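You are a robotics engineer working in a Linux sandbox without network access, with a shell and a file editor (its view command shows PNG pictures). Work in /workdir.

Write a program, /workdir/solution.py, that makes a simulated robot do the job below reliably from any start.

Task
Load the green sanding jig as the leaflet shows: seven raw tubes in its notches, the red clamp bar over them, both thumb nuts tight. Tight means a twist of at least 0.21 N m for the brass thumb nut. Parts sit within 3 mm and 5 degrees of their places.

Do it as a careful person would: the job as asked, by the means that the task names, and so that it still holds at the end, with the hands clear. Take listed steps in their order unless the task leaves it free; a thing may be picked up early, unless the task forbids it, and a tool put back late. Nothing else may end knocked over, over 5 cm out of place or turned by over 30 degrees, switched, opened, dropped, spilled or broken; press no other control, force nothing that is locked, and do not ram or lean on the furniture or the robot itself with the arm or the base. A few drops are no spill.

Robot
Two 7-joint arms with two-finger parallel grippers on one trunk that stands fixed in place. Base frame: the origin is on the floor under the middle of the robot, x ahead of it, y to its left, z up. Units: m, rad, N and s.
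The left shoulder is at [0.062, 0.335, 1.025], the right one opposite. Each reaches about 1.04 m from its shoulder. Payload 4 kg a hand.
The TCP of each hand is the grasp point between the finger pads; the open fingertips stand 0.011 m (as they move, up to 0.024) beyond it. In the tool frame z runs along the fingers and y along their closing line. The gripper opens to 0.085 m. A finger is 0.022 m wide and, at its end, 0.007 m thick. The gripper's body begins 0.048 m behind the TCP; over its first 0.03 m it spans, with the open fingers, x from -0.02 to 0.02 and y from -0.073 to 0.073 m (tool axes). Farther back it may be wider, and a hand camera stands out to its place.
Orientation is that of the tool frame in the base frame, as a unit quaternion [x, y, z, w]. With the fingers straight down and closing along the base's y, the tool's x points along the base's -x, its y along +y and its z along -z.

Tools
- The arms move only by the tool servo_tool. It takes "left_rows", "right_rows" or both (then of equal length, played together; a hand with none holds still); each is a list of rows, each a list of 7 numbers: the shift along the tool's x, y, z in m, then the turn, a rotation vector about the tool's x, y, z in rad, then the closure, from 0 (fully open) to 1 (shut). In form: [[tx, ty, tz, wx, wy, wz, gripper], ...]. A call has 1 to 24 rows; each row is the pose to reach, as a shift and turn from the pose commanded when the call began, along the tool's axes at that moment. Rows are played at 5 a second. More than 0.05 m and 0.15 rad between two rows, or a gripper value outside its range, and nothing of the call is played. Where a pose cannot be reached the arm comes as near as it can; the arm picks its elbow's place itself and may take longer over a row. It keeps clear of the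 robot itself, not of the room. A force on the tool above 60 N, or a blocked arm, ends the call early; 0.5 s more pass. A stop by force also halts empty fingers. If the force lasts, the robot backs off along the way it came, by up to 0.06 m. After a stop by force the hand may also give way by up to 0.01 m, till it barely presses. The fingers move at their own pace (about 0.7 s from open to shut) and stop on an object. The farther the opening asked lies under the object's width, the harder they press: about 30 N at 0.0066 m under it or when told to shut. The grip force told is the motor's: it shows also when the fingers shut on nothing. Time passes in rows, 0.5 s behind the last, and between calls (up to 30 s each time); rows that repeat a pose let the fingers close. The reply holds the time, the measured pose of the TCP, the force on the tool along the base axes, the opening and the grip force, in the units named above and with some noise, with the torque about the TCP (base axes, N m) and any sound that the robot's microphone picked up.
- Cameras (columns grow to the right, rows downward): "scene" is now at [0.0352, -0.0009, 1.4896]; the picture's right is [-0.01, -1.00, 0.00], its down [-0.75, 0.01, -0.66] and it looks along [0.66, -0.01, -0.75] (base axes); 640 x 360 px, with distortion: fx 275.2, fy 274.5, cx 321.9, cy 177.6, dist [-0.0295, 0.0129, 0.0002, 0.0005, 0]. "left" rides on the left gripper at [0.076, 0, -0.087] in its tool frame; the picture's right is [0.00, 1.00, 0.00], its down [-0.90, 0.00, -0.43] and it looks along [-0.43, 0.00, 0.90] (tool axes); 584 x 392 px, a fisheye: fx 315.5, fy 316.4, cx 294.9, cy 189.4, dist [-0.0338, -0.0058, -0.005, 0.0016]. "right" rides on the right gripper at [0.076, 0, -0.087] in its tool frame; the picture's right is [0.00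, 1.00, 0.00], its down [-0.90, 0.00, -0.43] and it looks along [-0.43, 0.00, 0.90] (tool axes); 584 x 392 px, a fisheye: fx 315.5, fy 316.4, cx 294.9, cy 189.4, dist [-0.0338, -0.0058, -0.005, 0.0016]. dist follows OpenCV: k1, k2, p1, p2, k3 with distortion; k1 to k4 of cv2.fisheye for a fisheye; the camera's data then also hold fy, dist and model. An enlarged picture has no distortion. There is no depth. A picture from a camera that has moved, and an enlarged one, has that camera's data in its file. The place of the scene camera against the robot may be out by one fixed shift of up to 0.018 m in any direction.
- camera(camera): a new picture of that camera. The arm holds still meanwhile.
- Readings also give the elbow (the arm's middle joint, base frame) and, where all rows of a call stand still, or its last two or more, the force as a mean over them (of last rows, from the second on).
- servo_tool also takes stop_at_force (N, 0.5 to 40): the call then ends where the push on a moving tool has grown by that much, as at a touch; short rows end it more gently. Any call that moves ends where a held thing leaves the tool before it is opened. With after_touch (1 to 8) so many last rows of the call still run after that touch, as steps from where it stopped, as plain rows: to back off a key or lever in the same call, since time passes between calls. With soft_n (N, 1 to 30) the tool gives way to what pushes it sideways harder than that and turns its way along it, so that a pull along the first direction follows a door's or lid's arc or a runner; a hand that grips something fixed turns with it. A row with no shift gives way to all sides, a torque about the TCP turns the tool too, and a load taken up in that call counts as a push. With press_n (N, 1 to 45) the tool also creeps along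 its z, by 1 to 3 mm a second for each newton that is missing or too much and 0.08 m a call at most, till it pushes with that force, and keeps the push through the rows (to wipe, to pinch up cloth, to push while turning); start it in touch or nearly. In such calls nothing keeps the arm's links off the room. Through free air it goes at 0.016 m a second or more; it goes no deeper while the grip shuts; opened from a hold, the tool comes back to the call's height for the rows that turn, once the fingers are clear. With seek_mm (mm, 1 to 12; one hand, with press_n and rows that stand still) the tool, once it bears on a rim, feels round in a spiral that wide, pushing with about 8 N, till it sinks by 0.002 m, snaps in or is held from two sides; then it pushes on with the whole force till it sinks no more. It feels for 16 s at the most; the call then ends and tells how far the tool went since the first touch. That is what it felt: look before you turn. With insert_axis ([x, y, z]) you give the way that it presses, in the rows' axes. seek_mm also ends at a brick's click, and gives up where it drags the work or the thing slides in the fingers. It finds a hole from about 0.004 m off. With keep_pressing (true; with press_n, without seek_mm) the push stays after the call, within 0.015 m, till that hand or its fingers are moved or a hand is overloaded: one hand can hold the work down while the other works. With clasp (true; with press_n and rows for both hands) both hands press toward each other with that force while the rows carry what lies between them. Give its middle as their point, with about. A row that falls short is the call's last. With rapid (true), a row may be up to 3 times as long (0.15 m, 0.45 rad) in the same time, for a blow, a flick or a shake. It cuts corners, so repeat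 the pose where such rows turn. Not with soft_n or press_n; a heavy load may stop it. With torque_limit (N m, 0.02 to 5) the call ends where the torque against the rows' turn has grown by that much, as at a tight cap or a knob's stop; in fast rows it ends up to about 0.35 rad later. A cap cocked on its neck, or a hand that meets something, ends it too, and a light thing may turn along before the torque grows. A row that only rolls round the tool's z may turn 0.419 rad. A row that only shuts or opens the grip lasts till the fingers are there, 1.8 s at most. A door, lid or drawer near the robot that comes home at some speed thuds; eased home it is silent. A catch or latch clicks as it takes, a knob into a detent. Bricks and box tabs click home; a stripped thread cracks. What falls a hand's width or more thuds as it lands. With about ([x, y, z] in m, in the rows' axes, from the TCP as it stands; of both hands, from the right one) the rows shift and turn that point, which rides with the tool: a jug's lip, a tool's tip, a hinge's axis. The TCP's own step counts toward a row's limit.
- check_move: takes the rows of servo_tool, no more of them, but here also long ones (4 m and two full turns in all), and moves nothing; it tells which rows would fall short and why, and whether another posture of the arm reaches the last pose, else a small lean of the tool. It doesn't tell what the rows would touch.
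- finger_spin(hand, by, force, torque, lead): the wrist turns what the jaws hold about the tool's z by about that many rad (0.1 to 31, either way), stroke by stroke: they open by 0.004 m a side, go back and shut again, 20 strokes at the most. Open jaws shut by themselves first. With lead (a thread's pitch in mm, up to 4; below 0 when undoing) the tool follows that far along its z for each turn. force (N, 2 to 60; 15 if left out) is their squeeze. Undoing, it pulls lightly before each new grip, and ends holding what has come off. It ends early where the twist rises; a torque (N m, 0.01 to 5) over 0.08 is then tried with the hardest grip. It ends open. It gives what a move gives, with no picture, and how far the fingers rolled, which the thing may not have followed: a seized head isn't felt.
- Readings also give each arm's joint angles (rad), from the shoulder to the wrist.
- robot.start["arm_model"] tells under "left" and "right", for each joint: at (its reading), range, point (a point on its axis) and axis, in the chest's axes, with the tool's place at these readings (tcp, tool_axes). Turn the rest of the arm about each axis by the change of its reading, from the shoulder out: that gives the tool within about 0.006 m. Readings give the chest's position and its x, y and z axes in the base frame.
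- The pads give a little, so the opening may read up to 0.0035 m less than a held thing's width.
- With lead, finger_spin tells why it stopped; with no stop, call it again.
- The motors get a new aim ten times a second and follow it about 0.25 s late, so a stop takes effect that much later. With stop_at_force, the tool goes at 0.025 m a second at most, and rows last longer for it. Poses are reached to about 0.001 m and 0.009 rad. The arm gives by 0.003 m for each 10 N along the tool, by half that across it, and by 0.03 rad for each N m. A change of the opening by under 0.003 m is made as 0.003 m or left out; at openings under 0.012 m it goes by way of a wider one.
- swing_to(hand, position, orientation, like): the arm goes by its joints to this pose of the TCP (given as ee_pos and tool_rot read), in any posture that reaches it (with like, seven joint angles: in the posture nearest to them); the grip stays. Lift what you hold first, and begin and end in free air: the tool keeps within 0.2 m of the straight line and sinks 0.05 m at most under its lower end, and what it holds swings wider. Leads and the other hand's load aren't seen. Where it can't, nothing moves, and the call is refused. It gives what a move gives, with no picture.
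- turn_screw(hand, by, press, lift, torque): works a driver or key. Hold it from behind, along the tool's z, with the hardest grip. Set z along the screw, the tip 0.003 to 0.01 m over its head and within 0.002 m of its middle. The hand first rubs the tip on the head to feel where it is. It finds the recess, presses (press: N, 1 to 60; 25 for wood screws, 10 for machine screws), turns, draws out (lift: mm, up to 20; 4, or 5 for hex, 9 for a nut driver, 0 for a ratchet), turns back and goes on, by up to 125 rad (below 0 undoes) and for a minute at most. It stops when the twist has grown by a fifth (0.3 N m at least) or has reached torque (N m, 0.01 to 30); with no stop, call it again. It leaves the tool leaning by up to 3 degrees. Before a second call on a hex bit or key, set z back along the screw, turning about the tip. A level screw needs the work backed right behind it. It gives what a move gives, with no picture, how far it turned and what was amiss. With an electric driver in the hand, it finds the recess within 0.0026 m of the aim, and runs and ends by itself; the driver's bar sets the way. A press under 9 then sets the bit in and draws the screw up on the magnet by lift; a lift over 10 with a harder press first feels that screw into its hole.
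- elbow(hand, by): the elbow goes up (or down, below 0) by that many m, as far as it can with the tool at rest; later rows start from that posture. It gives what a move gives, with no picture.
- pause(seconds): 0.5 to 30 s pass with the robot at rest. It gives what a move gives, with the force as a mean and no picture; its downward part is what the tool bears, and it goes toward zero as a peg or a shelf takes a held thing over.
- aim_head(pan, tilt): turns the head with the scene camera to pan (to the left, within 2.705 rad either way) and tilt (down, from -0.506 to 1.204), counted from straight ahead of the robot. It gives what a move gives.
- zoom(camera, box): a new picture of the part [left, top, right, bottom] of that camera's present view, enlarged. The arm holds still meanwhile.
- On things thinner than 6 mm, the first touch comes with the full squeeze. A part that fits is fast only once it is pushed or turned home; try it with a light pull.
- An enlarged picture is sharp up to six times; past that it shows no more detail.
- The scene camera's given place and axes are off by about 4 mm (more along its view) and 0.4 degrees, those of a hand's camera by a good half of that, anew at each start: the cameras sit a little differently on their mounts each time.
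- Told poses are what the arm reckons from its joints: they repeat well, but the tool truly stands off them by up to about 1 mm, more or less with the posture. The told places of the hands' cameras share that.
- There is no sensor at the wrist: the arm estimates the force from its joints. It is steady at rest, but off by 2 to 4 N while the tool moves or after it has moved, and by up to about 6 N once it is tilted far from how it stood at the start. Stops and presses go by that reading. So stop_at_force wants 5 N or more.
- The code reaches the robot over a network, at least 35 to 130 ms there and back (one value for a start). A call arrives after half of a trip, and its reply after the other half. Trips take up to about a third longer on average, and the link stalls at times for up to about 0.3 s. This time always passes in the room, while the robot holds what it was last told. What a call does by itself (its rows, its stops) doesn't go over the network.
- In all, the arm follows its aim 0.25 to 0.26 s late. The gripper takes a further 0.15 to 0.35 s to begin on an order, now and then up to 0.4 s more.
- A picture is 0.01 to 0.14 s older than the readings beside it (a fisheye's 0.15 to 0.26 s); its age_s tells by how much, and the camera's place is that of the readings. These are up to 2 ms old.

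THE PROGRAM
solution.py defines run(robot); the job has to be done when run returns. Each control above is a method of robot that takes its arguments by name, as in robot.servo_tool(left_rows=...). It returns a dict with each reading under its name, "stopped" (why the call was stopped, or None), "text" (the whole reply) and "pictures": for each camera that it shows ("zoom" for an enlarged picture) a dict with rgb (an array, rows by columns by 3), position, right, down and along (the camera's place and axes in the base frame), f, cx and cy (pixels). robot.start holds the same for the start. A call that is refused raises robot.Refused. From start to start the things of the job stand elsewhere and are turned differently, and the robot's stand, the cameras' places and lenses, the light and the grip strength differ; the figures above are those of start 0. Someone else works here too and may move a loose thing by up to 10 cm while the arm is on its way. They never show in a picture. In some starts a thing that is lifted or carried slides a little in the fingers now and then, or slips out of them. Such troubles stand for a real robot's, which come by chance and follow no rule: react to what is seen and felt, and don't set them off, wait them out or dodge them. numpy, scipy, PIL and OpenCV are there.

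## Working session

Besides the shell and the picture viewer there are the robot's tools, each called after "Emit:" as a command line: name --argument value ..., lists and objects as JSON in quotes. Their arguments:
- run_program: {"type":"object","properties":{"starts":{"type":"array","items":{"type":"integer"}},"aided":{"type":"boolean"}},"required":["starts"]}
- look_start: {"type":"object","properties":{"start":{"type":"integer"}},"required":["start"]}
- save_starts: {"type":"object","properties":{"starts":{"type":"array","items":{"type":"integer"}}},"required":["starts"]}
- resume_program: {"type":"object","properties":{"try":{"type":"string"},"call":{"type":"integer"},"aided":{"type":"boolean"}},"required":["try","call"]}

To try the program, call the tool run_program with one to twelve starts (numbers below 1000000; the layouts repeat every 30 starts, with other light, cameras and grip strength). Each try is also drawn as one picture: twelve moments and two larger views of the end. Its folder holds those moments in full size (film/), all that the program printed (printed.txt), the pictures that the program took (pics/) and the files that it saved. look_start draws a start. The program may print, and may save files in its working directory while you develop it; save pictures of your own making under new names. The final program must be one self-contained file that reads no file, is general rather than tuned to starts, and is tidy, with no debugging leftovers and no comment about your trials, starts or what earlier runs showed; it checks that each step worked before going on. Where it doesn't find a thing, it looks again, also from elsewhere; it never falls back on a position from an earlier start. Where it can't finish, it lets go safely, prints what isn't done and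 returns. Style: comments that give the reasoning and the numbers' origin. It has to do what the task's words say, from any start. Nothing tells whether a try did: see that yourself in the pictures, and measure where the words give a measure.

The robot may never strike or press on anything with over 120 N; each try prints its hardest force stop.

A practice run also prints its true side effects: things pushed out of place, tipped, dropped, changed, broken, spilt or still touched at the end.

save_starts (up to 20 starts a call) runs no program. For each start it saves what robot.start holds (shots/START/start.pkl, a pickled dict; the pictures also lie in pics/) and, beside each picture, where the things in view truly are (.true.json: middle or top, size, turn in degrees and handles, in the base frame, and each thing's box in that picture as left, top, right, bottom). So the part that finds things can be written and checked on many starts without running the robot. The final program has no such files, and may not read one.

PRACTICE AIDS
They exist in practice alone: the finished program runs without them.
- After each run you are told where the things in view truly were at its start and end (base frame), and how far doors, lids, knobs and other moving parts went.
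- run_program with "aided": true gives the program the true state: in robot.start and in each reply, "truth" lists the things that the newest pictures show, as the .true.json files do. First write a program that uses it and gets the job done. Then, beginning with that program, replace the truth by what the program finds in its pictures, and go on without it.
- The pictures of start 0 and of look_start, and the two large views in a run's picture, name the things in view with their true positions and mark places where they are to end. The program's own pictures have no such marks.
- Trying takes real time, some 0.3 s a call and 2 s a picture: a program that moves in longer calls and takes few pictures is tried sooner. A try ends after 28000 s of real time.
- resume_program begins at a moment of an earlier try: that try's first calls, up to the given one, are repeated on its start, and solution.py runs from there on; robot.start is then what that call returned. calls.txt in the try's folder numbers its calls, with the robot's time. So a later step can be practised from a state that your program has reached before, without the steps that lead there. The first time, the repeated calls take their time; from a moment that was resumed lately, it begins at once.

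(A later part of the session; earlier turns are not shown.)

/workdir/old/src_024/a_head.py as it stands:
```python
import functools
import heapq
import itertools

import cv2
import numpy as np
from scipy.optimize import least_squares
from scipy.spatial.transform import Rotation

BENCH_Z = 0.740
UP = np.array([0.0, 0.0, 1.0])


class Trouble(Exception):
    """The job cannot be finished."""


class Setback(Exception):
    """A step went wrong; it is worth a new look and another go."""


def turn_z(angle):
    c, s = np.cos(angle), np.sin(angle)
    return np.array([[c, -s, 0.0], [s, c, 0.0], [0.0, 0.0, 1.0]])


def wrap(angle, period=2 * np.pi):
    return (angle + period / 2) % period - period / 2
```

Emit:
run_program --starts '[26,28,30,31,51,53]' --aided true

```text
start 26: the program ran to its end; ended at 1184 s after 631 calls; force stops 0; side effects: none; picture: runs/025_start26/film.png
truly, at the start (base frame, m): raw tube middle [0.708, -0.231, 0.762], turned -4.0 degrees; raw tube middle [0.711, -0.2, 0.762], turned -4.0 degrees; raw tube middle [0.713, -0.169, 0.762], turned -4.0 degrees; raw tube middle [0.715, -0.138, 0.762], turned -4.0 degrees; raw tube middle [0.718, -0.107, 0.762], turned -4.0 degrees; raw tube middle [0.643, 0.242, 0.756], turned -56.0 degrees; raw tube middle [0.722, -0.045, 0.762], turned -4.0 degrees; red clamp bar middle [0.721, 0.341, 0.746], turned -2.0 degrees; brass thumb nut middle [0.78, 0.404, 0.748], turned -61.0 degrees; brass thumb nut middle [0.663, 0.422, 0.748], turned -29.0 degrees; long wooden cradle middle [0.715, -0.138, 0.751], turned -4.0 degrees
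truly, at the end (base frame, m): raw tube middle [0.735, 0.044, 0.768], turned 0.0 degrees; raw tube middle [0.734, 0.072, 0.768], turned 0.0 degrees; raw tube middle [0.735, 0.101, 0.768], turned 0.0 degrees; raw tube middle [0.736, 0.128, 0.768], turned 0.0 degrees; raw tube middle [0.735, 0.156, 0.768], turned 0.0 degrees; raw tube middle [0.736, 0.212, 0.768], turned 0.0 degrees; raw tube middle [0.734, 0.185, 0.768], turned 0.0 degrees; red clamp bar middle [0.625, 0.128, 0.78], turned -90.0 degrees; brass thumb nut middle [0.625, 0.241, 0.794], turned -62.0 degrees; brass thumb nut middle [0.625, 0.015, 0.794], turned 9.0 degrees
Done: the jig is loaded and both nuts are tight.

start 28: the program ran to its end; ended at 1071 s after 567 calls; force stops 0; side effects: none; picture: runs/025_start28/film.png
truly, at the start (base frame, m): raw tube middle [0.67, -0.279, 0.762], turned 4.0 degrees; raw tube middle [0.667, -0.248, 0.762], turned 4.0 degrees; raw tube middle [0.665, -0.217, 0.762], turned 4.0 degrees; raw tube middle [0.663, -0.186, 0.762], turned 4.0 degrees; raw tube middle [0.656, 0.108, 0.756], turned -62.0 degrees; raw tube middle [0.658, -0.124, 0.762], turned 4.0 degrees; raw tube middle [0.655, -0.093, 0.762], turned 4.0 degrees; red clamp bar middle [0.675, 0.277, 0.746], turned 0.0 degrees; brass thumb nut middle [0.771, 0.348, 0.748], turned 44.0 degrees; brass thumb nut middle [0.589, 0.336, 0.748], turned 32.0 degrees; long wooden cradle middle [0.663, -0.186, 0.751], turned 4.0 degrees
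truly, at the end (base frame, m): raw tube middle [0.685, -0.006, 0.768], turned 0.0 degrees; raw tube middle [0.685, 0.023, 0.768], turned 0.0 degrees; raw tube middle [0.685, 0.051, 0.768], turned 0.0 degrees; raw tube middle [0.686, 0.079, 0.768], turned 0.0 degrees; raw tube middle [0.685, 0.162, 0.768], turned 0.0 degrees; raw tube middle [0.685, 0.106, 0.768], turned 0.0 degrees; raw tube middle [0.684, 0.135, 0.768], turned 0.0 degrees; red clamp bar middle [0.575, 0.077, 0.78], turned -90.0 degrees; brass thumb nut middle [0.575, -0.035, 0.794], turned 42.0 degrees; brass thumb nut middle [0.575, 0.191, 0.794], turned 13.0 degrees; long wooden cradle middle [0.663, -0.186, 0.751], turned 4.0 degrees
Done: the jig is loaded and both nuts are tight.

start 30: the program ran to its end; ended at 1095 s after 567 calls; force stops 0; side effects: none; picture: runs/025_start30/film.png
truly, at the start (base frame, m): raw tube middle [0.706, -0.374, 0.762], turned -2.0 degrees; raw tube middle [0.707, -0.343, 0.762], turned -2.0 degrees; raw tube middle [0.709, -0.312, 0.762], turned -2.0 degrees; raw tube middle [0.71, -0.281, 0.762], turned -2.0 degrees; raw tube middle [0.711, -0.25, 0.762], turned -2.0 degrees; raw tube middle [0.712, -0.219, 0.762], turned -2.0 degrees; raw tube middle [0.714, -0.188, 0.762], turned -2.0 degrees; red clamp bar middle [0.755, 0.157, 0.746], turned 2.0 degrees; brass thumb nut middle [0.584, 0.228, 0.748], turned -80.0 degrees; brass thumb nut middle [0.708, 0.257, 0.748], turned -104.0 degrees; long wooden cradle middle [0.71, -0.281, 0.751], turned -2.0 degrees
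truly, at the end (base frame, m): raw tube middle [0.735, -0.106, 0.768], turned 0.0 degrees; raw tube middle [0.735, -0.077, 0.768], turned 0.0 degrees; raw tube middle [0.734, -0.05, 0.768], turned 0.0 degrees; raw tube middle [0.736, -0.022, 0.768], turned 0.0 degrees; raw tube middle [0.735, 0.006, 0.768], turned 0.0 degrees; raw tube middle [0.736, 0.034, 0.768], turned 0.0 degrees; raw tube middle [0.736, 0.063, 0.768], turned 0.0 degrees; red clamp bar middle [0.626, -0.022, 0.78], turned -90.0 degrees; brass thumb nut middle [0.625, 0.091, 0.794], turned -79.0 degrees; brass thumb nut middle [0.625, -0.135, 0.794], turned -113.0 degrees; long wooden cradle middle [0.71, -0.281, 0.751], turned -2.0 degrees
Done: the jig is loaded and both nuts are tight.

start 31: the program ran to its end; ended at 1154 s after 633 calls; force stops 0; side effects: none; picture: runs/025_start31/film.png
truly, at the start (base frame, m): raw tube middle [0.661, -0.327, 0.762], turned -3.0 degrees; raw tube middle [0.663, -0.296, 0.762], turned -3.0 degrees; raw tube middle [0.664, -0.265, 0.762], turned -3.0 degrees; raw tube middle [0.665, -0.234, 0.762], turned -3.0 degrees; raw tube middle [0.61, 0.1, 0.758], turned -96.0 degrees; raw tube middle [0.668, -0.172, 0.762], turned -3.0 degrees; raw tube middle [0.669, -0.141, 0.762], turned -3.0 degrees; red clamp bar middle [0.66, 0.195, 0.746], turned -179.0 degrees; brass thumb nut middle [0.593, 0.355, 0.748], turned 20.0 degrees; brass thumb nut middle [0.528, 0.277, 0.748], turned 109.0 degrees; long wooden cradle middle [0.665, -0.234, 0.751], turned -3.0 degrees; leaflet middle [0.919, 0.028, 0.885], turned -90.0 degrees
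truly, at the end (base frame, m): raw tube middle [0.685, -0.057, 0.768], turned 0.0 degrees; raw tube middle [0.684, -0.029, 0.768], turned 0.0 degrees; raw tube middle [0.685, 0.0, 0.768], turned 0.0 degrees; raw tube middle [0.686, 0.028, 0.768], turned 0.0 degrees; raw tube middle [0.685, 0.112, 0.768], turned 0.0 degrees; raw tube middle [0.686, 0.056, 0.768], turned 0.0 degrees; raw tube middle [0.685, 0.083, 0.768], turned 0.0 degrees; red clamp bar middle [0.575, 0.027, 0.78], turned 90.0 degrees; brass thumb nut middle [0.575, -0.085, 0.794], turned -168.0 degrees; brass thumb nut middle [0.575, 0.141, 0.794], turned 87.0 degrees; long wooden cradle middle [0.665, -0.234, 0.751], turned -3.0 degrees
Done: the jig is loaded and both nuts are tight.

start 51: the program ran to its end; ended at 1115 s after 585 calls; force stops 0; side effects: none; picture: runs/025_start51/film.png
truly, at the start (base frame, m): raw tube middle [0.685, -0.373, 0.762], turned 0.0 degrees; raw tube middle [0.685, -0.342, 0.762], turned 0.0 degrees; raw tube middle [0.685, -0.311, 0.762], turned 0.0 degrees; raw tube middle [0.685, -0.28, 0.762], turned 0.0 degrees; raw tube middle [0.617, 0.005, 0.757], turned 85.0 degrees; raw tube middle [0.685, -0.218, 0.762], turned 0.0 degrees; raw tube middle [0.715, -0.019, 0.756], turned 79.0 degrees; red clamp bar middle [0.675, 0.158, 0.746], turned -2.0 degrees; brass thumb nut middle [0.571, 0.249, 0.748], turned -78.0 degrees; brass thumb nut middle [0.699, 0.219, 0.748], turned -117.0 degrees; long wooden cradle middle [0.685, -0.28, 0.751], turned 0.0 degrees
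truly, at the end (base frame, m): raw tube middle [0.685, -0.106, 0.768], turned 0.0 degrees; raw tube middle [0.685, -0.079, 0.768], turned 0.0 degrees; raw tube middle [0.685, -0.049, 0.768], turned 0.0 degrees; raw tube middle [0.685, -0.022, 0.768], turned 0.0 degrees; raw tube middle [0.685, 0.006, 0.768], turned 0.0 degrees; raw tube middle [0.685, 0.034, 0.768], turned 0.0 degrees; raw tube middle [0.685, 0.063, 0.768], turned 0.0 degrees; red clamp bar middle [0.575, -0.022, 0.78], turned -90.0 degrees; brass thumb nut middle [0.575, 0.091, 0.794], turned -101.0 degrees; brass thumb nut middle [0.575, -0.135, 0.794], turned -122.0 degrees; long wooden cradle middle [0.685, -0.28, 0.751], turned 0.0 degrees
Done: the jig is loaded and both nuts are tight.

start 53: the program ran to its end; ended at 1190 s after 608 calls; force stops 0; side effects: none; picture: runs/025_start53/film.png
truly, at the start (base frame, m): raw tube middle [0.672, -0.375, 0.762], turned -1.0 degrees; raw tube middle [0.672, -0.344, 0.762], turned -1.0 degrees; raw tube middle [0.673, -0.313, 0.762], turned -1.0 degrees; raw tube middle [0.674, -0.282, 0.762], turned -1.0 degrees; raw tube middle [0.674, -0.251, 0.762], turned -1.0 degrees; raw tube middle [0.77, -0.017, 0.756], turned -91.0 degrees; raw tube middle [0.635, 0.069, 0.757], turned 120.0 degrees; red clamp bar middle [0.637, 0.172, 0.746], turned -4.0 degrees; brass thumb nut middle [0.662, 0.263, 0.748], turned 133.0 degrees; brass thumb nut middle [0.837, 0.239, 0.748], turned -22.0 degrees; long wooden cradle middle [0.674, -0.282, 0.751], turned -1.0 degrees
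truly, at the end (base frame, m): raw tube middle [0.685, -0.106, 0.768], turned 0.0 degrees; raw tube middle [0.686, -0.077, 0.768], turned 0.0 degrees; raw tube middle [0.686, -0.05, 0.768], turned 0.0 degrees; raw tube middle [0.685, -0.021, 0.768], turned 0.0 degrees; raw tube middle [0.685, 0.006, 0.768], turned 0.0 degrees; raw tube middle [0.685, 0.034, 0.768], turned 180.0 degrees; raw tube middle [0.686, 0.062, 0.768], turned 0.0 degrees; red clamp bar middle [0.575, -0.021, 0.78], turned -90.0 degrees; brass thumb nut middle [0.575, 0.091, 0.794], turned 113.0 degrees; brass thumb nut middle [0.575, -0.135, 0.794], turned -46.0 degrees; long wooden cradle middle [0.674, -0.282, 0.751], turned -1.0 degrees
Done: the jig is loaded and both nuts are tight.
```

```bash
cd /workdir && wc -l src/* && cat mk.sh sm.sh lg.sh
```

```text
   58 src/a_head.py
  262 src/b_cam.py
  222 src/c_arm.py
  188 src/d_things.py
   87 src/e_room.py
  159 src/f_plan.py
  312 src/g_job.py
   64 src/t_collect.py
   26 src/t_geo.py
  126 src/z_debug.py
 1504 total
#!/bin/bash
cd /workdir; cat src/[a-k]_*.py "$@" > solution.py; python3 -m py_compile solution.py && wc -l solution.py
#!/bin/bash
for d in $(ls -dv runs/$1_start*); do echo "== ${d#*start} $(head -1 $d/log.txt | tr -s ' ')"; ./lg.sh $d/log.txt | grep "MOVED\|SLIDE\|Looking\|NOEND\|Not\|sound" | grep -v "MOVED nut\[-110"; done
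#!/bin/bash
# compact view of a run's log
sed -e 's/stopped: stopped in row/stop/; s/ (\(left\|right\) hand): the force on the.*//; s/  */ /g; s/\[ /[/g; s/expected-true/e/' "$@" | cut -c1-190
```

```bash
cd /workdir && cat src/a_head.py src/b_cam.py src/c_arm.py
```

```text
"""Load the sanding jig: seven tubes into the notches, the clamp bar over them, both nuts tight.

The jig is bolted to its bench, so all geometry is kept in the jig's frame: the origin lies on
the bench under the middle of the plate, x runs along the notches away from the robot, y to the
left and z up. Each camera is first calibrated on the jig. Then every go starts from a fresh look
of the head at the whole bench, measures one thing closely with a hand's camera, and plans a grip
and a route against a box model of the room. Whatever goes wrong ends in letting go and looking
again. Lengths are in m and angles in rad.
"""
import contextlib
import functools
import heapq
import itertools

import cv2
import numpy as np
from scipy.spatial.transform import Rotation

BENCH_Z = 0.740                  # height of the bench top; the calibration takes up any rest
UP = np.array([0.0, 0.0, 1.0])
ACROSS = np.linspace(-1, 1, 9)


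class Trouble(Exception):
    """The job cannot be finished."""


class Setback(Exception):
    """A step went wrong; it is worth a new look and another go."""


def turn_z(angle):
    c, s = np.cos(angle), np.sin(angle)
    return np.array([[c, -s, 0.0], [s, c, 0.0], [0.0, 0.0, 1.0]])


def turn_y(angle):
    c, s = np.cos(angle), np.sin(angle)
    return np.array([[c, 0.0, s], [0.0, 1.0, 0.0], [-s, 0.0, c]])


def wrap(angle, period=2 * np.pi):
    return (angle + period / 2) % period - period / 2


def block(x, y, z):
    """All points with these coordinates; for three ranges, the corners of a box."""
    return np.array(list(itertools.product(x, y, z)), float)


def ring(radius, count):
    angles = (np.arange(count) + 0.5) * 2 * np.pi / count
    return radius * np.c_[np.cos(angles), np.sin(angles), np.zeros(count)]


def grid(x, y, z, step):
    """A level raster of points; rows go with x and columns with y."""
    return np.stack(np.meshgrid(np.arange(*x, step), np.arange(*y, step), [z], indexing='ij'), -1)[:, :, 0]


# ------------------------------------------------------------------------------------ cameras
# A hand's camera in the tool frame, from the robot's data: place, and right, down and along.
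LENS = np.array([0.076, 0.0, -0.087])
LENS_AXES = np.array([[0.0, 1.0, 0.0], [-0.9027, 0.0, -0.4303], [-0.4303, 0.0, 0.9027]])


class Camera:
    """One camera with its own mounting error and its own idea of where the jig stands."""

    def __init__(self, robot, name, raw, jig, arm=None):
        self.robot, self.name, self.raw, self.arm = robot, name, raw, arm
        # x, y and turn of the jig in the base frame; shift and turn of the true camera in its own axes
        self.setting = np.r_[jig, np.zeros(6)]
        self.grey = None         # the tint of the bare bench, which is this camera's colour cast

    @property
    def jig(self):
        return self.setting[:3]

    def told(self, picture):
        """Place and axes (base frame) that the robot reckons for a picture."""
        axes = np.array([picture['right'], picture['down'], picture['along']])
        if self.arm is None:
            return np.array(picture['position']), axes
        # A hand camera's place is taken from the TCP reading, which the moves go by too.
        return self.arm.told_position + LENS @ LENS_AXES.T @ axes, axes

    def place(self, told, setting=None):
        """The true place and axes, in the jig's frame, for a told place and axes."""
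        position, axes = told
        setting = self.setting if setting is None else setting
        position = position + setting[3:6] @ axes - [setting[0], setting[1], BENCH_Z]
        return position @ turn_z(setting[2]), cv2.Rodrigues(setting[6:])[0] @ axes @ turn_z(setting[2])

    def look(self, points):
        """An enlarged picture of the part of the view that holds these points."""
        if self.arm is None:
            told = self.told(self.raw)
        else:
            tool = self.arm.told_rotation
            told = self.arm.told_position + tool.apply(LENS), tool.apply(LENS_AXES)
        position, axes = self.place(told)
        local = (np.asarray(points) - position) @ axes.T
        slope = local[:, :2] / local[:, 2:]
        if self.arm is not None:
            slope[:, 1] = np.minimum(slope[:, 1], 0.15)        # lower down it only sees the fingers
            size = np.linalg.norm(slope, axis=1, keepdims=True) + 1e-9
            slope *= np.arctan(size) / size                    # a fisheye's pixels go with the angle
        pixels = slope * self.raw['f'] + [self.raw['cx'], self.raw['cy']]
        whole = np.array(self.raw['rgb'].shape[1::-1])
        half = np.clip(np.ptp(pixels, axis=0) / 2 + 8, whole / 12, whole / 2)      # sharp up to six times
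        middle = np.clip((pixels.max(0) + pixels.min(0)) / 2, half, whole - half)
        box = [int(v) for v in np.r_[middle - half, middle + half]]
        picture = self.robot.zoom(camera=self.name, box=box)['pictures']['zoom']
        return View(self, self.told(picture), picture['rgb'], picture['f'], [picture['cx'], picture['cy']])


class View:
    """An enlarged picture, which is a plain pinhole image."""

    def __init__(self, camera, told, rgb, f, centre):
        self.camera, self.told, self.f, self.centre = camera, told, f, np.array(centre)
        self.log = np.log(cv2.GaussianBlur(np.float32(rgb), (0, 0), 0.8) + 4)
        self.tint = self.log[..., :2] - self.log[..., 1:]      # log R/G and log G/B: the same in light and shade
        # The fingers fill a hand camera's picture from 0.09 rad below its axis on.
        self.last_row = rgb.shape[0] - 1 if camera.arm is None else min(rgb.shape[0] - 1, centre[1] + 0.09 * f)
        self.maps = {}

    @property
    def eye(self):
        return self.camera.place(self.told)[0]

    def project(self, points, setting=None):
        position, axes = self.camera.place(self.told, setting)
        local = (points - position) @ axes.T
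        return local[..., :2] / local[..., 2:] * self.f + self.centre

    def pick(self, image, pixels):
        """The image's values at these pixels; NaN where the picture shows nothing of use."""
        flat = np.float32(pixels).reshape(len(pixels), -1, 2)
        values = cv2.remap(image, flat, None, cv2.INTER_LINEAR, borderValue=(np.nan,) * 3)
        values[flat[..., 1] > self.last_row] = np.nan
        return values.reshape(pixels.shape[:-1] + image.shape[2:])

    def sample(self, stuff, points):
        """How much the picture looks like the stuff at these points."""
        return self.pick(self.likeness(stuff), self.project(points))

    def likeness(self, stuff):
        if stuff not in self.maps:
            self.maps[stuff] = np.float32(likeness(self, stuff))
        return self.maps[stuff]


def likeness(view, stuff):
    """A map from 0 to 1 of where a view shows some stuff. Tints count from the bench's grey, and
    each ramp runs from the nearest other tint in the room to that of the stuff."""
    if stuff == 'not green':
        return 1 - view.likeness('green')
    grey = view.camera.grey if view.camera.grey is not None else np.median(view.tint, axis=(0, 1))
    a, b = np.moveaxis(view.tint - grey, -1, 0)

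    def ramp(value, none, full):
        return np.clip((value - none) / (full - none), 0, 1)

    if stuff == 'green':
        return ramp(a, 0, -0.35)
    if stuff == 'red':
        return ramp(a - b, 0.1, 0.8) * ramp(a, 0.1, 0.3)
    if stuff == 'brass':
        return ramp(b - a, 0.1, 0.7) * ramp(b, 0.2, 0.5)
    if stuff == 'wood':          # tubes hide much of the cradle, so they count half
        return np.maximum(ramp(b, 0.12, 0.24) * ramp(b - a, 0.6, 0.4) * ramp(a, 0.6, 0.4), view.likeness('brown') / 2)
    # Raw steel is a faint brown: warmer than the bench, less yellow than wood and less red than
    # the bar. A highlight washes the tint out as much as it brightens.
    shine = np.clip(np.exp(view.log[..., 1] - np.median(view.log[..., 1])), 1, 2)
    brown = np.minimum.reduce([ramp((a + 0.4 * b) * shine, 0.04, 0.16), ramp(b - 0.3 * a, 0.2, 0.09), ramp(a, 0.45, 0.25)])
    # Where wood or red borders on grey the blend looks brown too, but only in a thin line.
    return cv2.morphologyEx(cv2.medianBlur(np.float32(brown), 3), cv2.MORPH_OPEN, np.ones((3, 3)))


# ------------------------------------------------------------------------- fitting to pictures
EDGE_NOISE = 0.0015              # scatter of one edge point, reflections included
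EDGE_BIAS = 0.002                # how much too fat or thin blur and ramps can make a whole outline


class Outline:
    """Marks along the silhouette of a convex body, which a view should show as the edge of some
    stuff. A placing (a Setting or a Thing) says where the body's points lie and are seen."""

    def __init__(self, view, stuff, corners, placing, spacing, only_along=None):
        self.view, self.image = view, view.likeness(stuff)
        pixels = np.float32(placing.project(view, corners))
        corners = corners[cv2.convexHull(pixels, clockwise=False, returnPoints=False)[:, 0]]
        points, ways = [], []
        for a, b in zip(corners, np.roll(corners, -1, axis=0)):
            length = np.linalg.norm(b - a)
            if only_along is None or abs((b - a) @ only_along) > length / 2:
                count = int(length / spacing) + 1
                points += [a + (b - a) * (i + 0.5) / count for i in range(count)]
                ways += [(b - a) / length] * count
        self.points, self.ways = np.array(points), np.array(ways)

    def search(self, placing, reach):
        """Find, across the line at each mark and within reach, where the stuff ends most sharply."""
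        pixels = placing.project(self.view, self.points)
        along = placing.project(self.view, self.points + 1e-4 * self.ways) - pixels
        along /= np.linalg.norm(along, axis=1, keepdims=True)
        self.outward = along[:, ::-1] * [1, -1]
        self.scale = np.linalg.norm(placing.world(self.points) - self.view.eye, axis=1).mean() / self.view.f
        soft = max(1.2, 0.0004 / self.scale)                   # pixels: just above the lens blur
        half, span = int(5 * soft), int(2 * reach / self.scale) + 1        # both in half pixels
        across = np.arange(-span - half, span + half + 1) / 2
        spots = (pixels[:, None, None] + across[:, None, None] * self.outward[:, None, None]
                 + np.array([-1.2, 0, 1.2])[:, None] * soft * along[:, None, None])
        profile = self.view.pick(self.image, spots).mean(2)
        offsets = np.arange(-half, half + 1) / 2
        kernel = -offsets * np.exp(-0.5 * (offsets / soft) ** 2)
        fall = np.lib.stride_tricks.sliding_window_view(profile, len(kernel), axis=1) @ (kernel / kernel[:half].sum())
        self.seen = np.isfinite(fall[:, span])
        fall = np.nan_to_num(fall)
        best = fall.argmax(1)
        inner = np.clip(best, 1, 2 * span - 1)
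        left, peak, right = (fall[np.arange(len(fall)), inner + k] for k in (-1, 0, 1))
        shift = (inner - span + np.clip(0.5 * (left - right) / (left - 2 * peak + right - 1e-9), -1, 1)) / 2
        self.edge = pixels + shift[:, None] * self.outward
        # A fall of under 0.12 is grain; from 0.32 on it is a clear edge.
        self.strength = np.where(self.seen & (best == inner), np.clip(peak / 0.2 - 0.6, 0, 1), 0)

    def misses(self, placing):
        return ((placing.project(self.view, self.points) - self.edge) * self.outward).sum(1) * self.scale

    def hits(self, placing):
        """How many marks lie on an edge."""
        return (self.strength * (np.abs(self.misses(placing)) < EDGE_BIAS)).sum()


def fit(outlines, placing, guess, spread, reaches):
    """Shift the values till placing(values) puts the outlines on the pictures' edges, searching
    ever closer. spread is how far each value may plausibly lie from its guess."""
    values, spread = np.array(guess, float), np.array(spread, float)
    # Each outline gets an unknown for its bias, or that would be mistaken for distance.
    swell = np.repeat(np.eye(len(outlines)), [len(outline.points) for outline in outlines], axis=0) * EDGE_BIAS

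    def misses(values):
        return np.concatenate([outline.misses(placing(values)) for outline in outlines])

    for reach in reaches:
        for outline in outlines:
            outline.search(placing(values), reach)
        strength = np.concatenate([outline.strength for outline in outlines])
        miss = misses(values)
        slopes = np.c_[np.stack([misses(values + nudge) - miss for nudge in np.diag(spread) * 1e-3], 1) * 1e3, swell]
        pull = np.r_[(guess - values) / spread, np.zeros(len(outlines))]
        change = np.zeros_like(pull)
        for tolerance in (reach, reach / 2, reach / 4, reach / 4):         # stray edges lose their say
            weight = strength / (1 + ((miss + slopes @ change) / tolerance) ** 2) / EDGE_NOISE ** 2
            change = np.linalg.solve(slopes.T * weight @ slopes + np.eye(len(pull)), pull - slopes.T * weight @ miss)
        values += change[:len(values)] * spread
    return values


# The jig's own marks, as measured on it: green plate, white label and four hexagon bolts.
PLATE = block((-0.158, 0.158), (-0.128, 0.128), (0, 0.010))
LABEL = block((-0.0487, -0.0313), (-0.0558, 0.0558), (0.0102,))
BOLTS = [np.vstack([ring(0.0062, 6) + [x, y, z] for z in (0.010, 0.0145)])
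         for x in (-0.040, 0.136) for y in (-0.116, 0.116)]
# Spots on the bare plate; on the label, the bench and the combs next to them; on the bench alone.
GREEN_SPOTS = np.vstack([block((-0.051, -0.027), 0.05 * ACROSS, (0.010,)),
                         block(0.14 * ACROSS, (-0.124, -0.105, 0.105, 0.124), (0.010,)),
                         block((-0.07, 0.0, 0.04, 0.085), 0.09 * ACROSS, (0.010,))])
PLAIN_SPOTS = np.vstack([block((-0.044, -0.039, -0.034), 0.05 * ACROSS, (0.010,)),
                         block(0.14 * ACROSS, (-0.145, -0.133, 0.133, 0.145), (0.005,)),
                         block((-0.116, -0.102, 0.102, 0.116), 0.09 * ACROSS, (0.022,))])
GREY_SPOTS = np.vstack([block(0.14 * ACROSS, (-0.135, 0.135, 0.145), (0,)), block((-0.19, -0.175), 0.2 * ACROSS, (0,))])


def spot_jig(camera, views, reach, step, turns=(0,)):
    """Move the camera's idea of the jig to where green and plain spots fit the views best.
    Returns their contrast there, which is about 0.7 for a jig in plain sight."""
    shifts = grid((-reach, reach), (-reach, reach), 0, step).reshape(-1, 1, 3)

    def greenness(spots):
        values = np.hstack([view.sample('green', spots + shifts) for view in views])
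        return np.nansum(values, 1) / (np.isfinite(values).sum(1) + 10)    # few spots in view prove little

    contrast = np.array([greenness(GREEN_SPOTS @ turn_z(turn).T) - greenness(PLAIN_SPOTS @ turn_z(turn).T)
                         for turn in turns])
    turn, shift = np.unravel_index(contrast.argmax(), contrast.shape)
    camera.setting[:3] += np.r_[(turn_z(camera.jig[2]) @ shifts[shift, 0])[:2], turns[turn]]
    return contrast.max()


class Setting:
    """The jig as a camera with this setting would see it."""

    def __init__(self, values):
        self.values = values

    def world(self, points):
        return points

    def project(self, view, points):
        return view.project(points, self.values)


def calibrate(camera, views):
    """Fit the jig's place and the camera's mounting error to the jig's marks, and take the colour
    cast. Returns the share of the marks' outlines that lie on an edge."""
    # The robot's data give a hand camera's place to a few mm, the head's to 18 mm, and axes to 0.4 degrees.
    spread = [0.05, 0.05, 0.05] + [0.004 if camera.arm else 0.012] * 3 + [0.006] * 3
    rough = Setting(camera.setting)
    marks = [Outline(view, 'not green', mark, rough, 0.005) for view in views for mark in BOLTS + [LABEL]]
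    # Only the plate's long sides are clean: the end stops stand on its short ones.
    sides = [Outline(view, 'green', PLATE, rough, 0.012, only_along=[1, 0, 0]) for view in views]
    camera.setting = fit(marks + sides, Setting, camera.setting, spread, (0.006, 0.004, 0.003, 0.002, 0.0015))
    camera.grey = np.nanmedian(np.vstack([view.pick(view.tint, view.project(GREY_SPOTS)) for view in views]), axis=0)
    for view in views:
        view.maps.clear()
    return sum(mark.hits(Setting(camera.setting)) for mark in marks) / (sum(mark.seen.sum() for mark in marks) + 10)


# --------------------------------------------------------------------------------------- arms
# A hand's pose is [x, y, z, heading, tilt, roll]. With all three angles zero the fingers point
# down and close along y, and the hand's camera is on the far side. Heading turns that about the
# vertical, tilt swings the fingers toward the camera's side and roll swings them to the left.
FINGERS_DOWN = Rotation.from_euler('x', np.pi)
FULL_GAP = 0.085
FINGERTIP = 0.024                # beyond the TCP, with the jaws nearly shut
WRIST_BACK = 0.3095              # wrist centre behind the TCP, from the arm's model
REACH = 0.712                    # shoulder to wrist with the elbow still bent; 0.735 is a straight arm
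PARK = (0.39, 0.41, 0.97)        # base frame: off the bench, short of the shelf, out of the head's view
TOUCH = 6                        # N: the force reading is off by up to 4 N on the move


def attitude(poses):
    """The tool's rotation for a pose, or for rows of poses."""
    return Rotation.from_euler('ZXY', np.asarray(poses)[..., [3, 5, 4]] * [1, 1, -1]) * FINGERS_DOWN


def raised(pose, by):
    return pose + [0, 0, by, 0, 0, 0]


def above(pose, height):
    """The pose drawn back to this height in the plane between the fingers."""
    back = turn_z(pose[3]) @ [0, -np.tan(pose[5]), 1]
    return pose + np.r_[back * (height - pose[2]), 0, 0, 0]


def steps(start, goals, step):
    """Poses along straight legs, spaced well inside servo_tool's 0.05 m and 0.15 rad."""
    path = []
    for goal in goals:
        change = goal - start
        count = int(max(np.linalg.norm(change[:3]) / step, np.abs(change[3:]).sum() / 0.11)) + 1
        path += [start + change * (i + 1) / count for i in range(count)]
        start = goal


class Arm:
    """An arm that moves in the jig's frame as its own camera has measured it, so that the errors
    of seeing and of reaching cancel."""

    def __init__(self, robot, side, jig):
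        self.robot, self.side = robot, side
        self.sign = 1 if side == 'left' else -1
        self.eye = Camera(robot, side, robot.start['pictures'][side], jig, self)
        self.model = {key: np.array(value, float) for key, value in robot.start['arm_model'][side].items()}
        self.chest = np.array(robot.start['chest position'])
        self.closure = 0.0
        self.parked = True
        self.read(robot.start)

    def read(self, reply):
        self.told_position = np.array(reply[self.side + '_ee_pos'])
        self.told_rotation = Rotation.from_quat(reply[self.side + '_tool_rot'])
        self.joints = np.array(reply[self.side + '_joint angles'])
        self.gap = reply[self.side + '_finger_gap']
        self.twist = reply[self.side + '_moment'][2]
        self.aim = self.told_position, self.told_rotation
        return reply

    def to_base(self, poses):
        x, y, yaw = self.eye.jig
        poses = np.array(poses, float)
        poses[..., :3] = poses[..., :3] @ turn_z(yaw).T + [x, y, BENCH_Z]
        poses[..., 3] += yaw
        return poses

    def from_base(self, points):
        x, y, yaw = self.eye.jig
        return (np.asarray(points) - [x, y, BENCH_Z]) @ turn_z(yaw)

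    @property
    def shoulder(self):
        return self.from_base(self.chest + self.model['point'][1])

    def bearing(self, point):
        """The heading at which the last joint is in the middle of its range."""
        out = point - self.shoulder
        return np.arctan2(out[1], out[0])

    @property
    def pose(self):
        """The measured pose. Its heading counts whole turns of the last joint, so that a
        straight leg to any ordinary heading unwinds the wrist instead of jamming it."""
        position = self.from_base(self.told_position)
        heading, roll, tilt = (self.told_rotation * FINGERS_DOWN.inv()).as_euler('ZXY')
        wound = self.bearing(position) + self.joints[6] * np.sign(self.model['axis'][6][2])
        return np.r_[position, wound + wrap(heading - self.eye.jig[2] - wound), -tilt, roll]

    @property
    def park_pose(self):
        return np.r_[self.from_base(np.array(PARK) * [1, self.sign, 1]), 0, 0, 0]

    @property
    def gate(self):
        """Every way between the parking place and the bench leads through here, round the shelf."""
        return np.array([-0.24, 0.18 * self.sign, 0.18, 0, 0.1, 0])

    def viewing(self, target, heading, tilt, height):
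        """The pose that shows the target in the middle of the part of the picture that the
        fingers leave free (0.25 rad above its axis), drawn toward the shoulder if too far."""
        pose = np.array([0, 0, 0, heading, tilt, 0.0])
        tool = attitude(pose)
        sight = tool.apply([0, -0.25, 1] @ LENS_AXES)
        pose[:3] = target + sight * height / sight[2] - tool.apply(LENS)
        out = pose[:3] - tool.apply([0, 0, WRIST_BACK]) - self.shoulder
        pose[:2] -= out[:2] * max(0, 1 - np.sqrt((REACH - 0.015) ** 2 - out[2] ** 2) / np.hypot(*out[:2]))
        return pose

    def forward(self, joints):
        """TCP, tool axes, joint places and joint axes (base frame) at these joint angles."""
        turn, shift, places, axes = np.eye(3), self.chest, [], []
        for angle, point, axis in zip(joints - self.model['at'], self.model['point'], self.model['axis']):
            places.append(turn @ point + shift)
            axes.append(turn @ axis)
            turn = turn @ cv2.Rodrigues(axis * angle)[0]
            shift = places[-1] - turn @ point
        return turn @ self.model['tcp'] + shift, turn @ self.model['tool_axes'].T, np.array(places), np.array(axes)

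    def foresee(self, joints, path):
        """Joint angles and joint places along a path. The servo takes the smallest joint
        change for each step, so a least-norm solution foretells where the elbow will go."""
        path = self.to_base(path)
        for goal, axes_wanted in zip(path, attitude(path).as_matrix()):
            for _ in range(2):
                tcp, tool, places, axes = self.forward(joints)
                jacobian = np.vstack([np.cross(axes, tcp - places).T, axes.T])
                miss = np.r_[goal[:3] - tcp, Rotation.from_matrix(axes_wanted @ tool.T).as_rotvec()]
                joints = joints + jacobian.T @ np.linalg.solve(jacobian @ jacobian.T + 1e-5 * np.eye(6), miss)
            yield joints, self.from_base(places)

    def posture(self, joints, start, goal):
        return list(self.foresee(joints, steps(start, [goal], 0.02)))[-1][0]

    def park_joints(self):
        """The parked posture with the elbow straight above the line from shoulder to wrist."""
        upright = np.array([0, 0.1, 0, 1.9, 0, 1.1, 0])
        return self.posture(upright, np.r_[self.from_base(self.forward(upright)[0]), 0, 0, 0], self.park_pose)

    def gate_joints(self):
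        return self.posture(self.park_joints, self.park_pose, self.gate)

    def overreach(self, poses):
        """How much farther than the arm is long the wrist would be from the shoulder."""
        wrist = np.asarray(poses)[..., :3] - attitude(poses).apply([0, 0, WRIST_BACK])
        return np.linalg.norm(wrist - self.shoulder, axis=-1) - REACH

    def can_follow(self, goals):
        """Whether, from the gate on, the joints stay in range and the forearm off the shelf."""
        low, high = self.model['range'].T
        for joints, places in self.foresee(self.gate_joints, steps(self.gate, goals, 0.03)):
            forearm = Boxes(np.linspace(places[3], places[5], 9), np.tile(np.eye(3), (9, 1, 1)), np.full((9, 3), 0.055))
            # Near 0 the sixth joint lines up its neighbours, and the wrist would flip over.
            if (joints < low + 0.1).any() or (joints > high - 0.1).any() or joints[5] < 0.3 or forearm.clearance(SHELF) < 0:
                return False
        return True

    def play(self, rows, **options):
        """Play rows as they are; returns why the call was stopped, or None."""
        self.parked = False
        return self.read(self.robot.servo_tool(**{self.side + '_rows': np.asarray(rows).tolist()}, **options))['stopped']

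    def move(self, *goals, gap=None, step=0.04, **options):
        """Go through the goals, a step in each row; returns why the arm stopped early, or None."""
        if gap is not None:
            self.closure = 1 - gap / FULL_GAP
        path = self.to_base(steps(self.pose, goals, step))
        path = np.vstack([path, path[-1], path[-1]])           # two more rows let the arm settle
        for part in np.array_split(path, len(path) // 20 + 1):
            origin, back = self.aim[0], self.aim[1].inv()
            rows = np.c_[back.apply(part[:, :3] - origin), (back * attitude(part)).as_rotvec(),
                         np.full(len(part), self.closure)]
            stopped = self.play(rows, **options)
            short = part[-1, :3] - self.told_position
            askew = (attitude(part[-1]) * self.told_rotation.inv()).as_rotvec()
            # Poses are reached to 1 mm and 0.009 rad; several times that is a failure.
            if stopped or np.linalg.norm(short) > 0.006 or np.linalg.norm(askew) > 0.03:
                return stopped or 'the arm fell short'
            # Rows count from the commanded pose, which is not told. The reading scatters
            # round it by up to 1 mm and the goal drifts from it, so the two are blended.
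            self.aim = self.told_position + 0.7 * short, Rotation.from_rotvec(0.7 * askew) * self.told_rotation
        return None

    def go(self, *goals, **options):
        """Move, and take it as a setback if the arm does not get there."""
        stopped = self.move(*goals, **options)
        if stopped:
            raise Setback(stopped.split(';')[0])

    def set_gap(self, gap):
        self.closure, aim = 1 - gap / FULL_GAP, self.aim
        if not self.play([[0, 0, 0, 0, 0, 0, self.closure]]):
            self.aim = aim

    def park(self):
        """Go to the parking place, and into the posture that all plans start from."""
        self.move(self.park_pose)
        if np.linalg.norm(self.forward(self.joints)[2] - self.forward(self.park_joints)[2], axis=1).max() > 0.04:
            goal = self.to_base(self.park_pose)
            self.read(self.robot.swing_to(hand=self.side, position=goal[:3].tolist(),
                                          orientation=attitude(goal).as_quat().tolist(), like=self.park_joints.tolist()))
        self.parked = True

    def withdraw(self):
        """Set down whatever the hand holds, right where it is, rise clear of it and park."""
        if self.parked:
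            return
        if self.closure == 1:
            if self.gap > 0.005:
                self.move(raised(self.pose, FINGERTIP - self.pose[2]), step=0.004, stop_at_force=TOUCH)
            self.set_gap(self.gap + 0.006)     # no wider, since there may be things beside it
        if self.pose[2] < 0.11:                # from there up, the fingertips clear a nut on its stud
            self.move(above(self.pose, 0.115), step=0.015)
        if self.move(self.gate) and self.move(self.gate):
            raise Trouble('the %s arm cannot get clear of the bench' % self.side)
        self.park()
```

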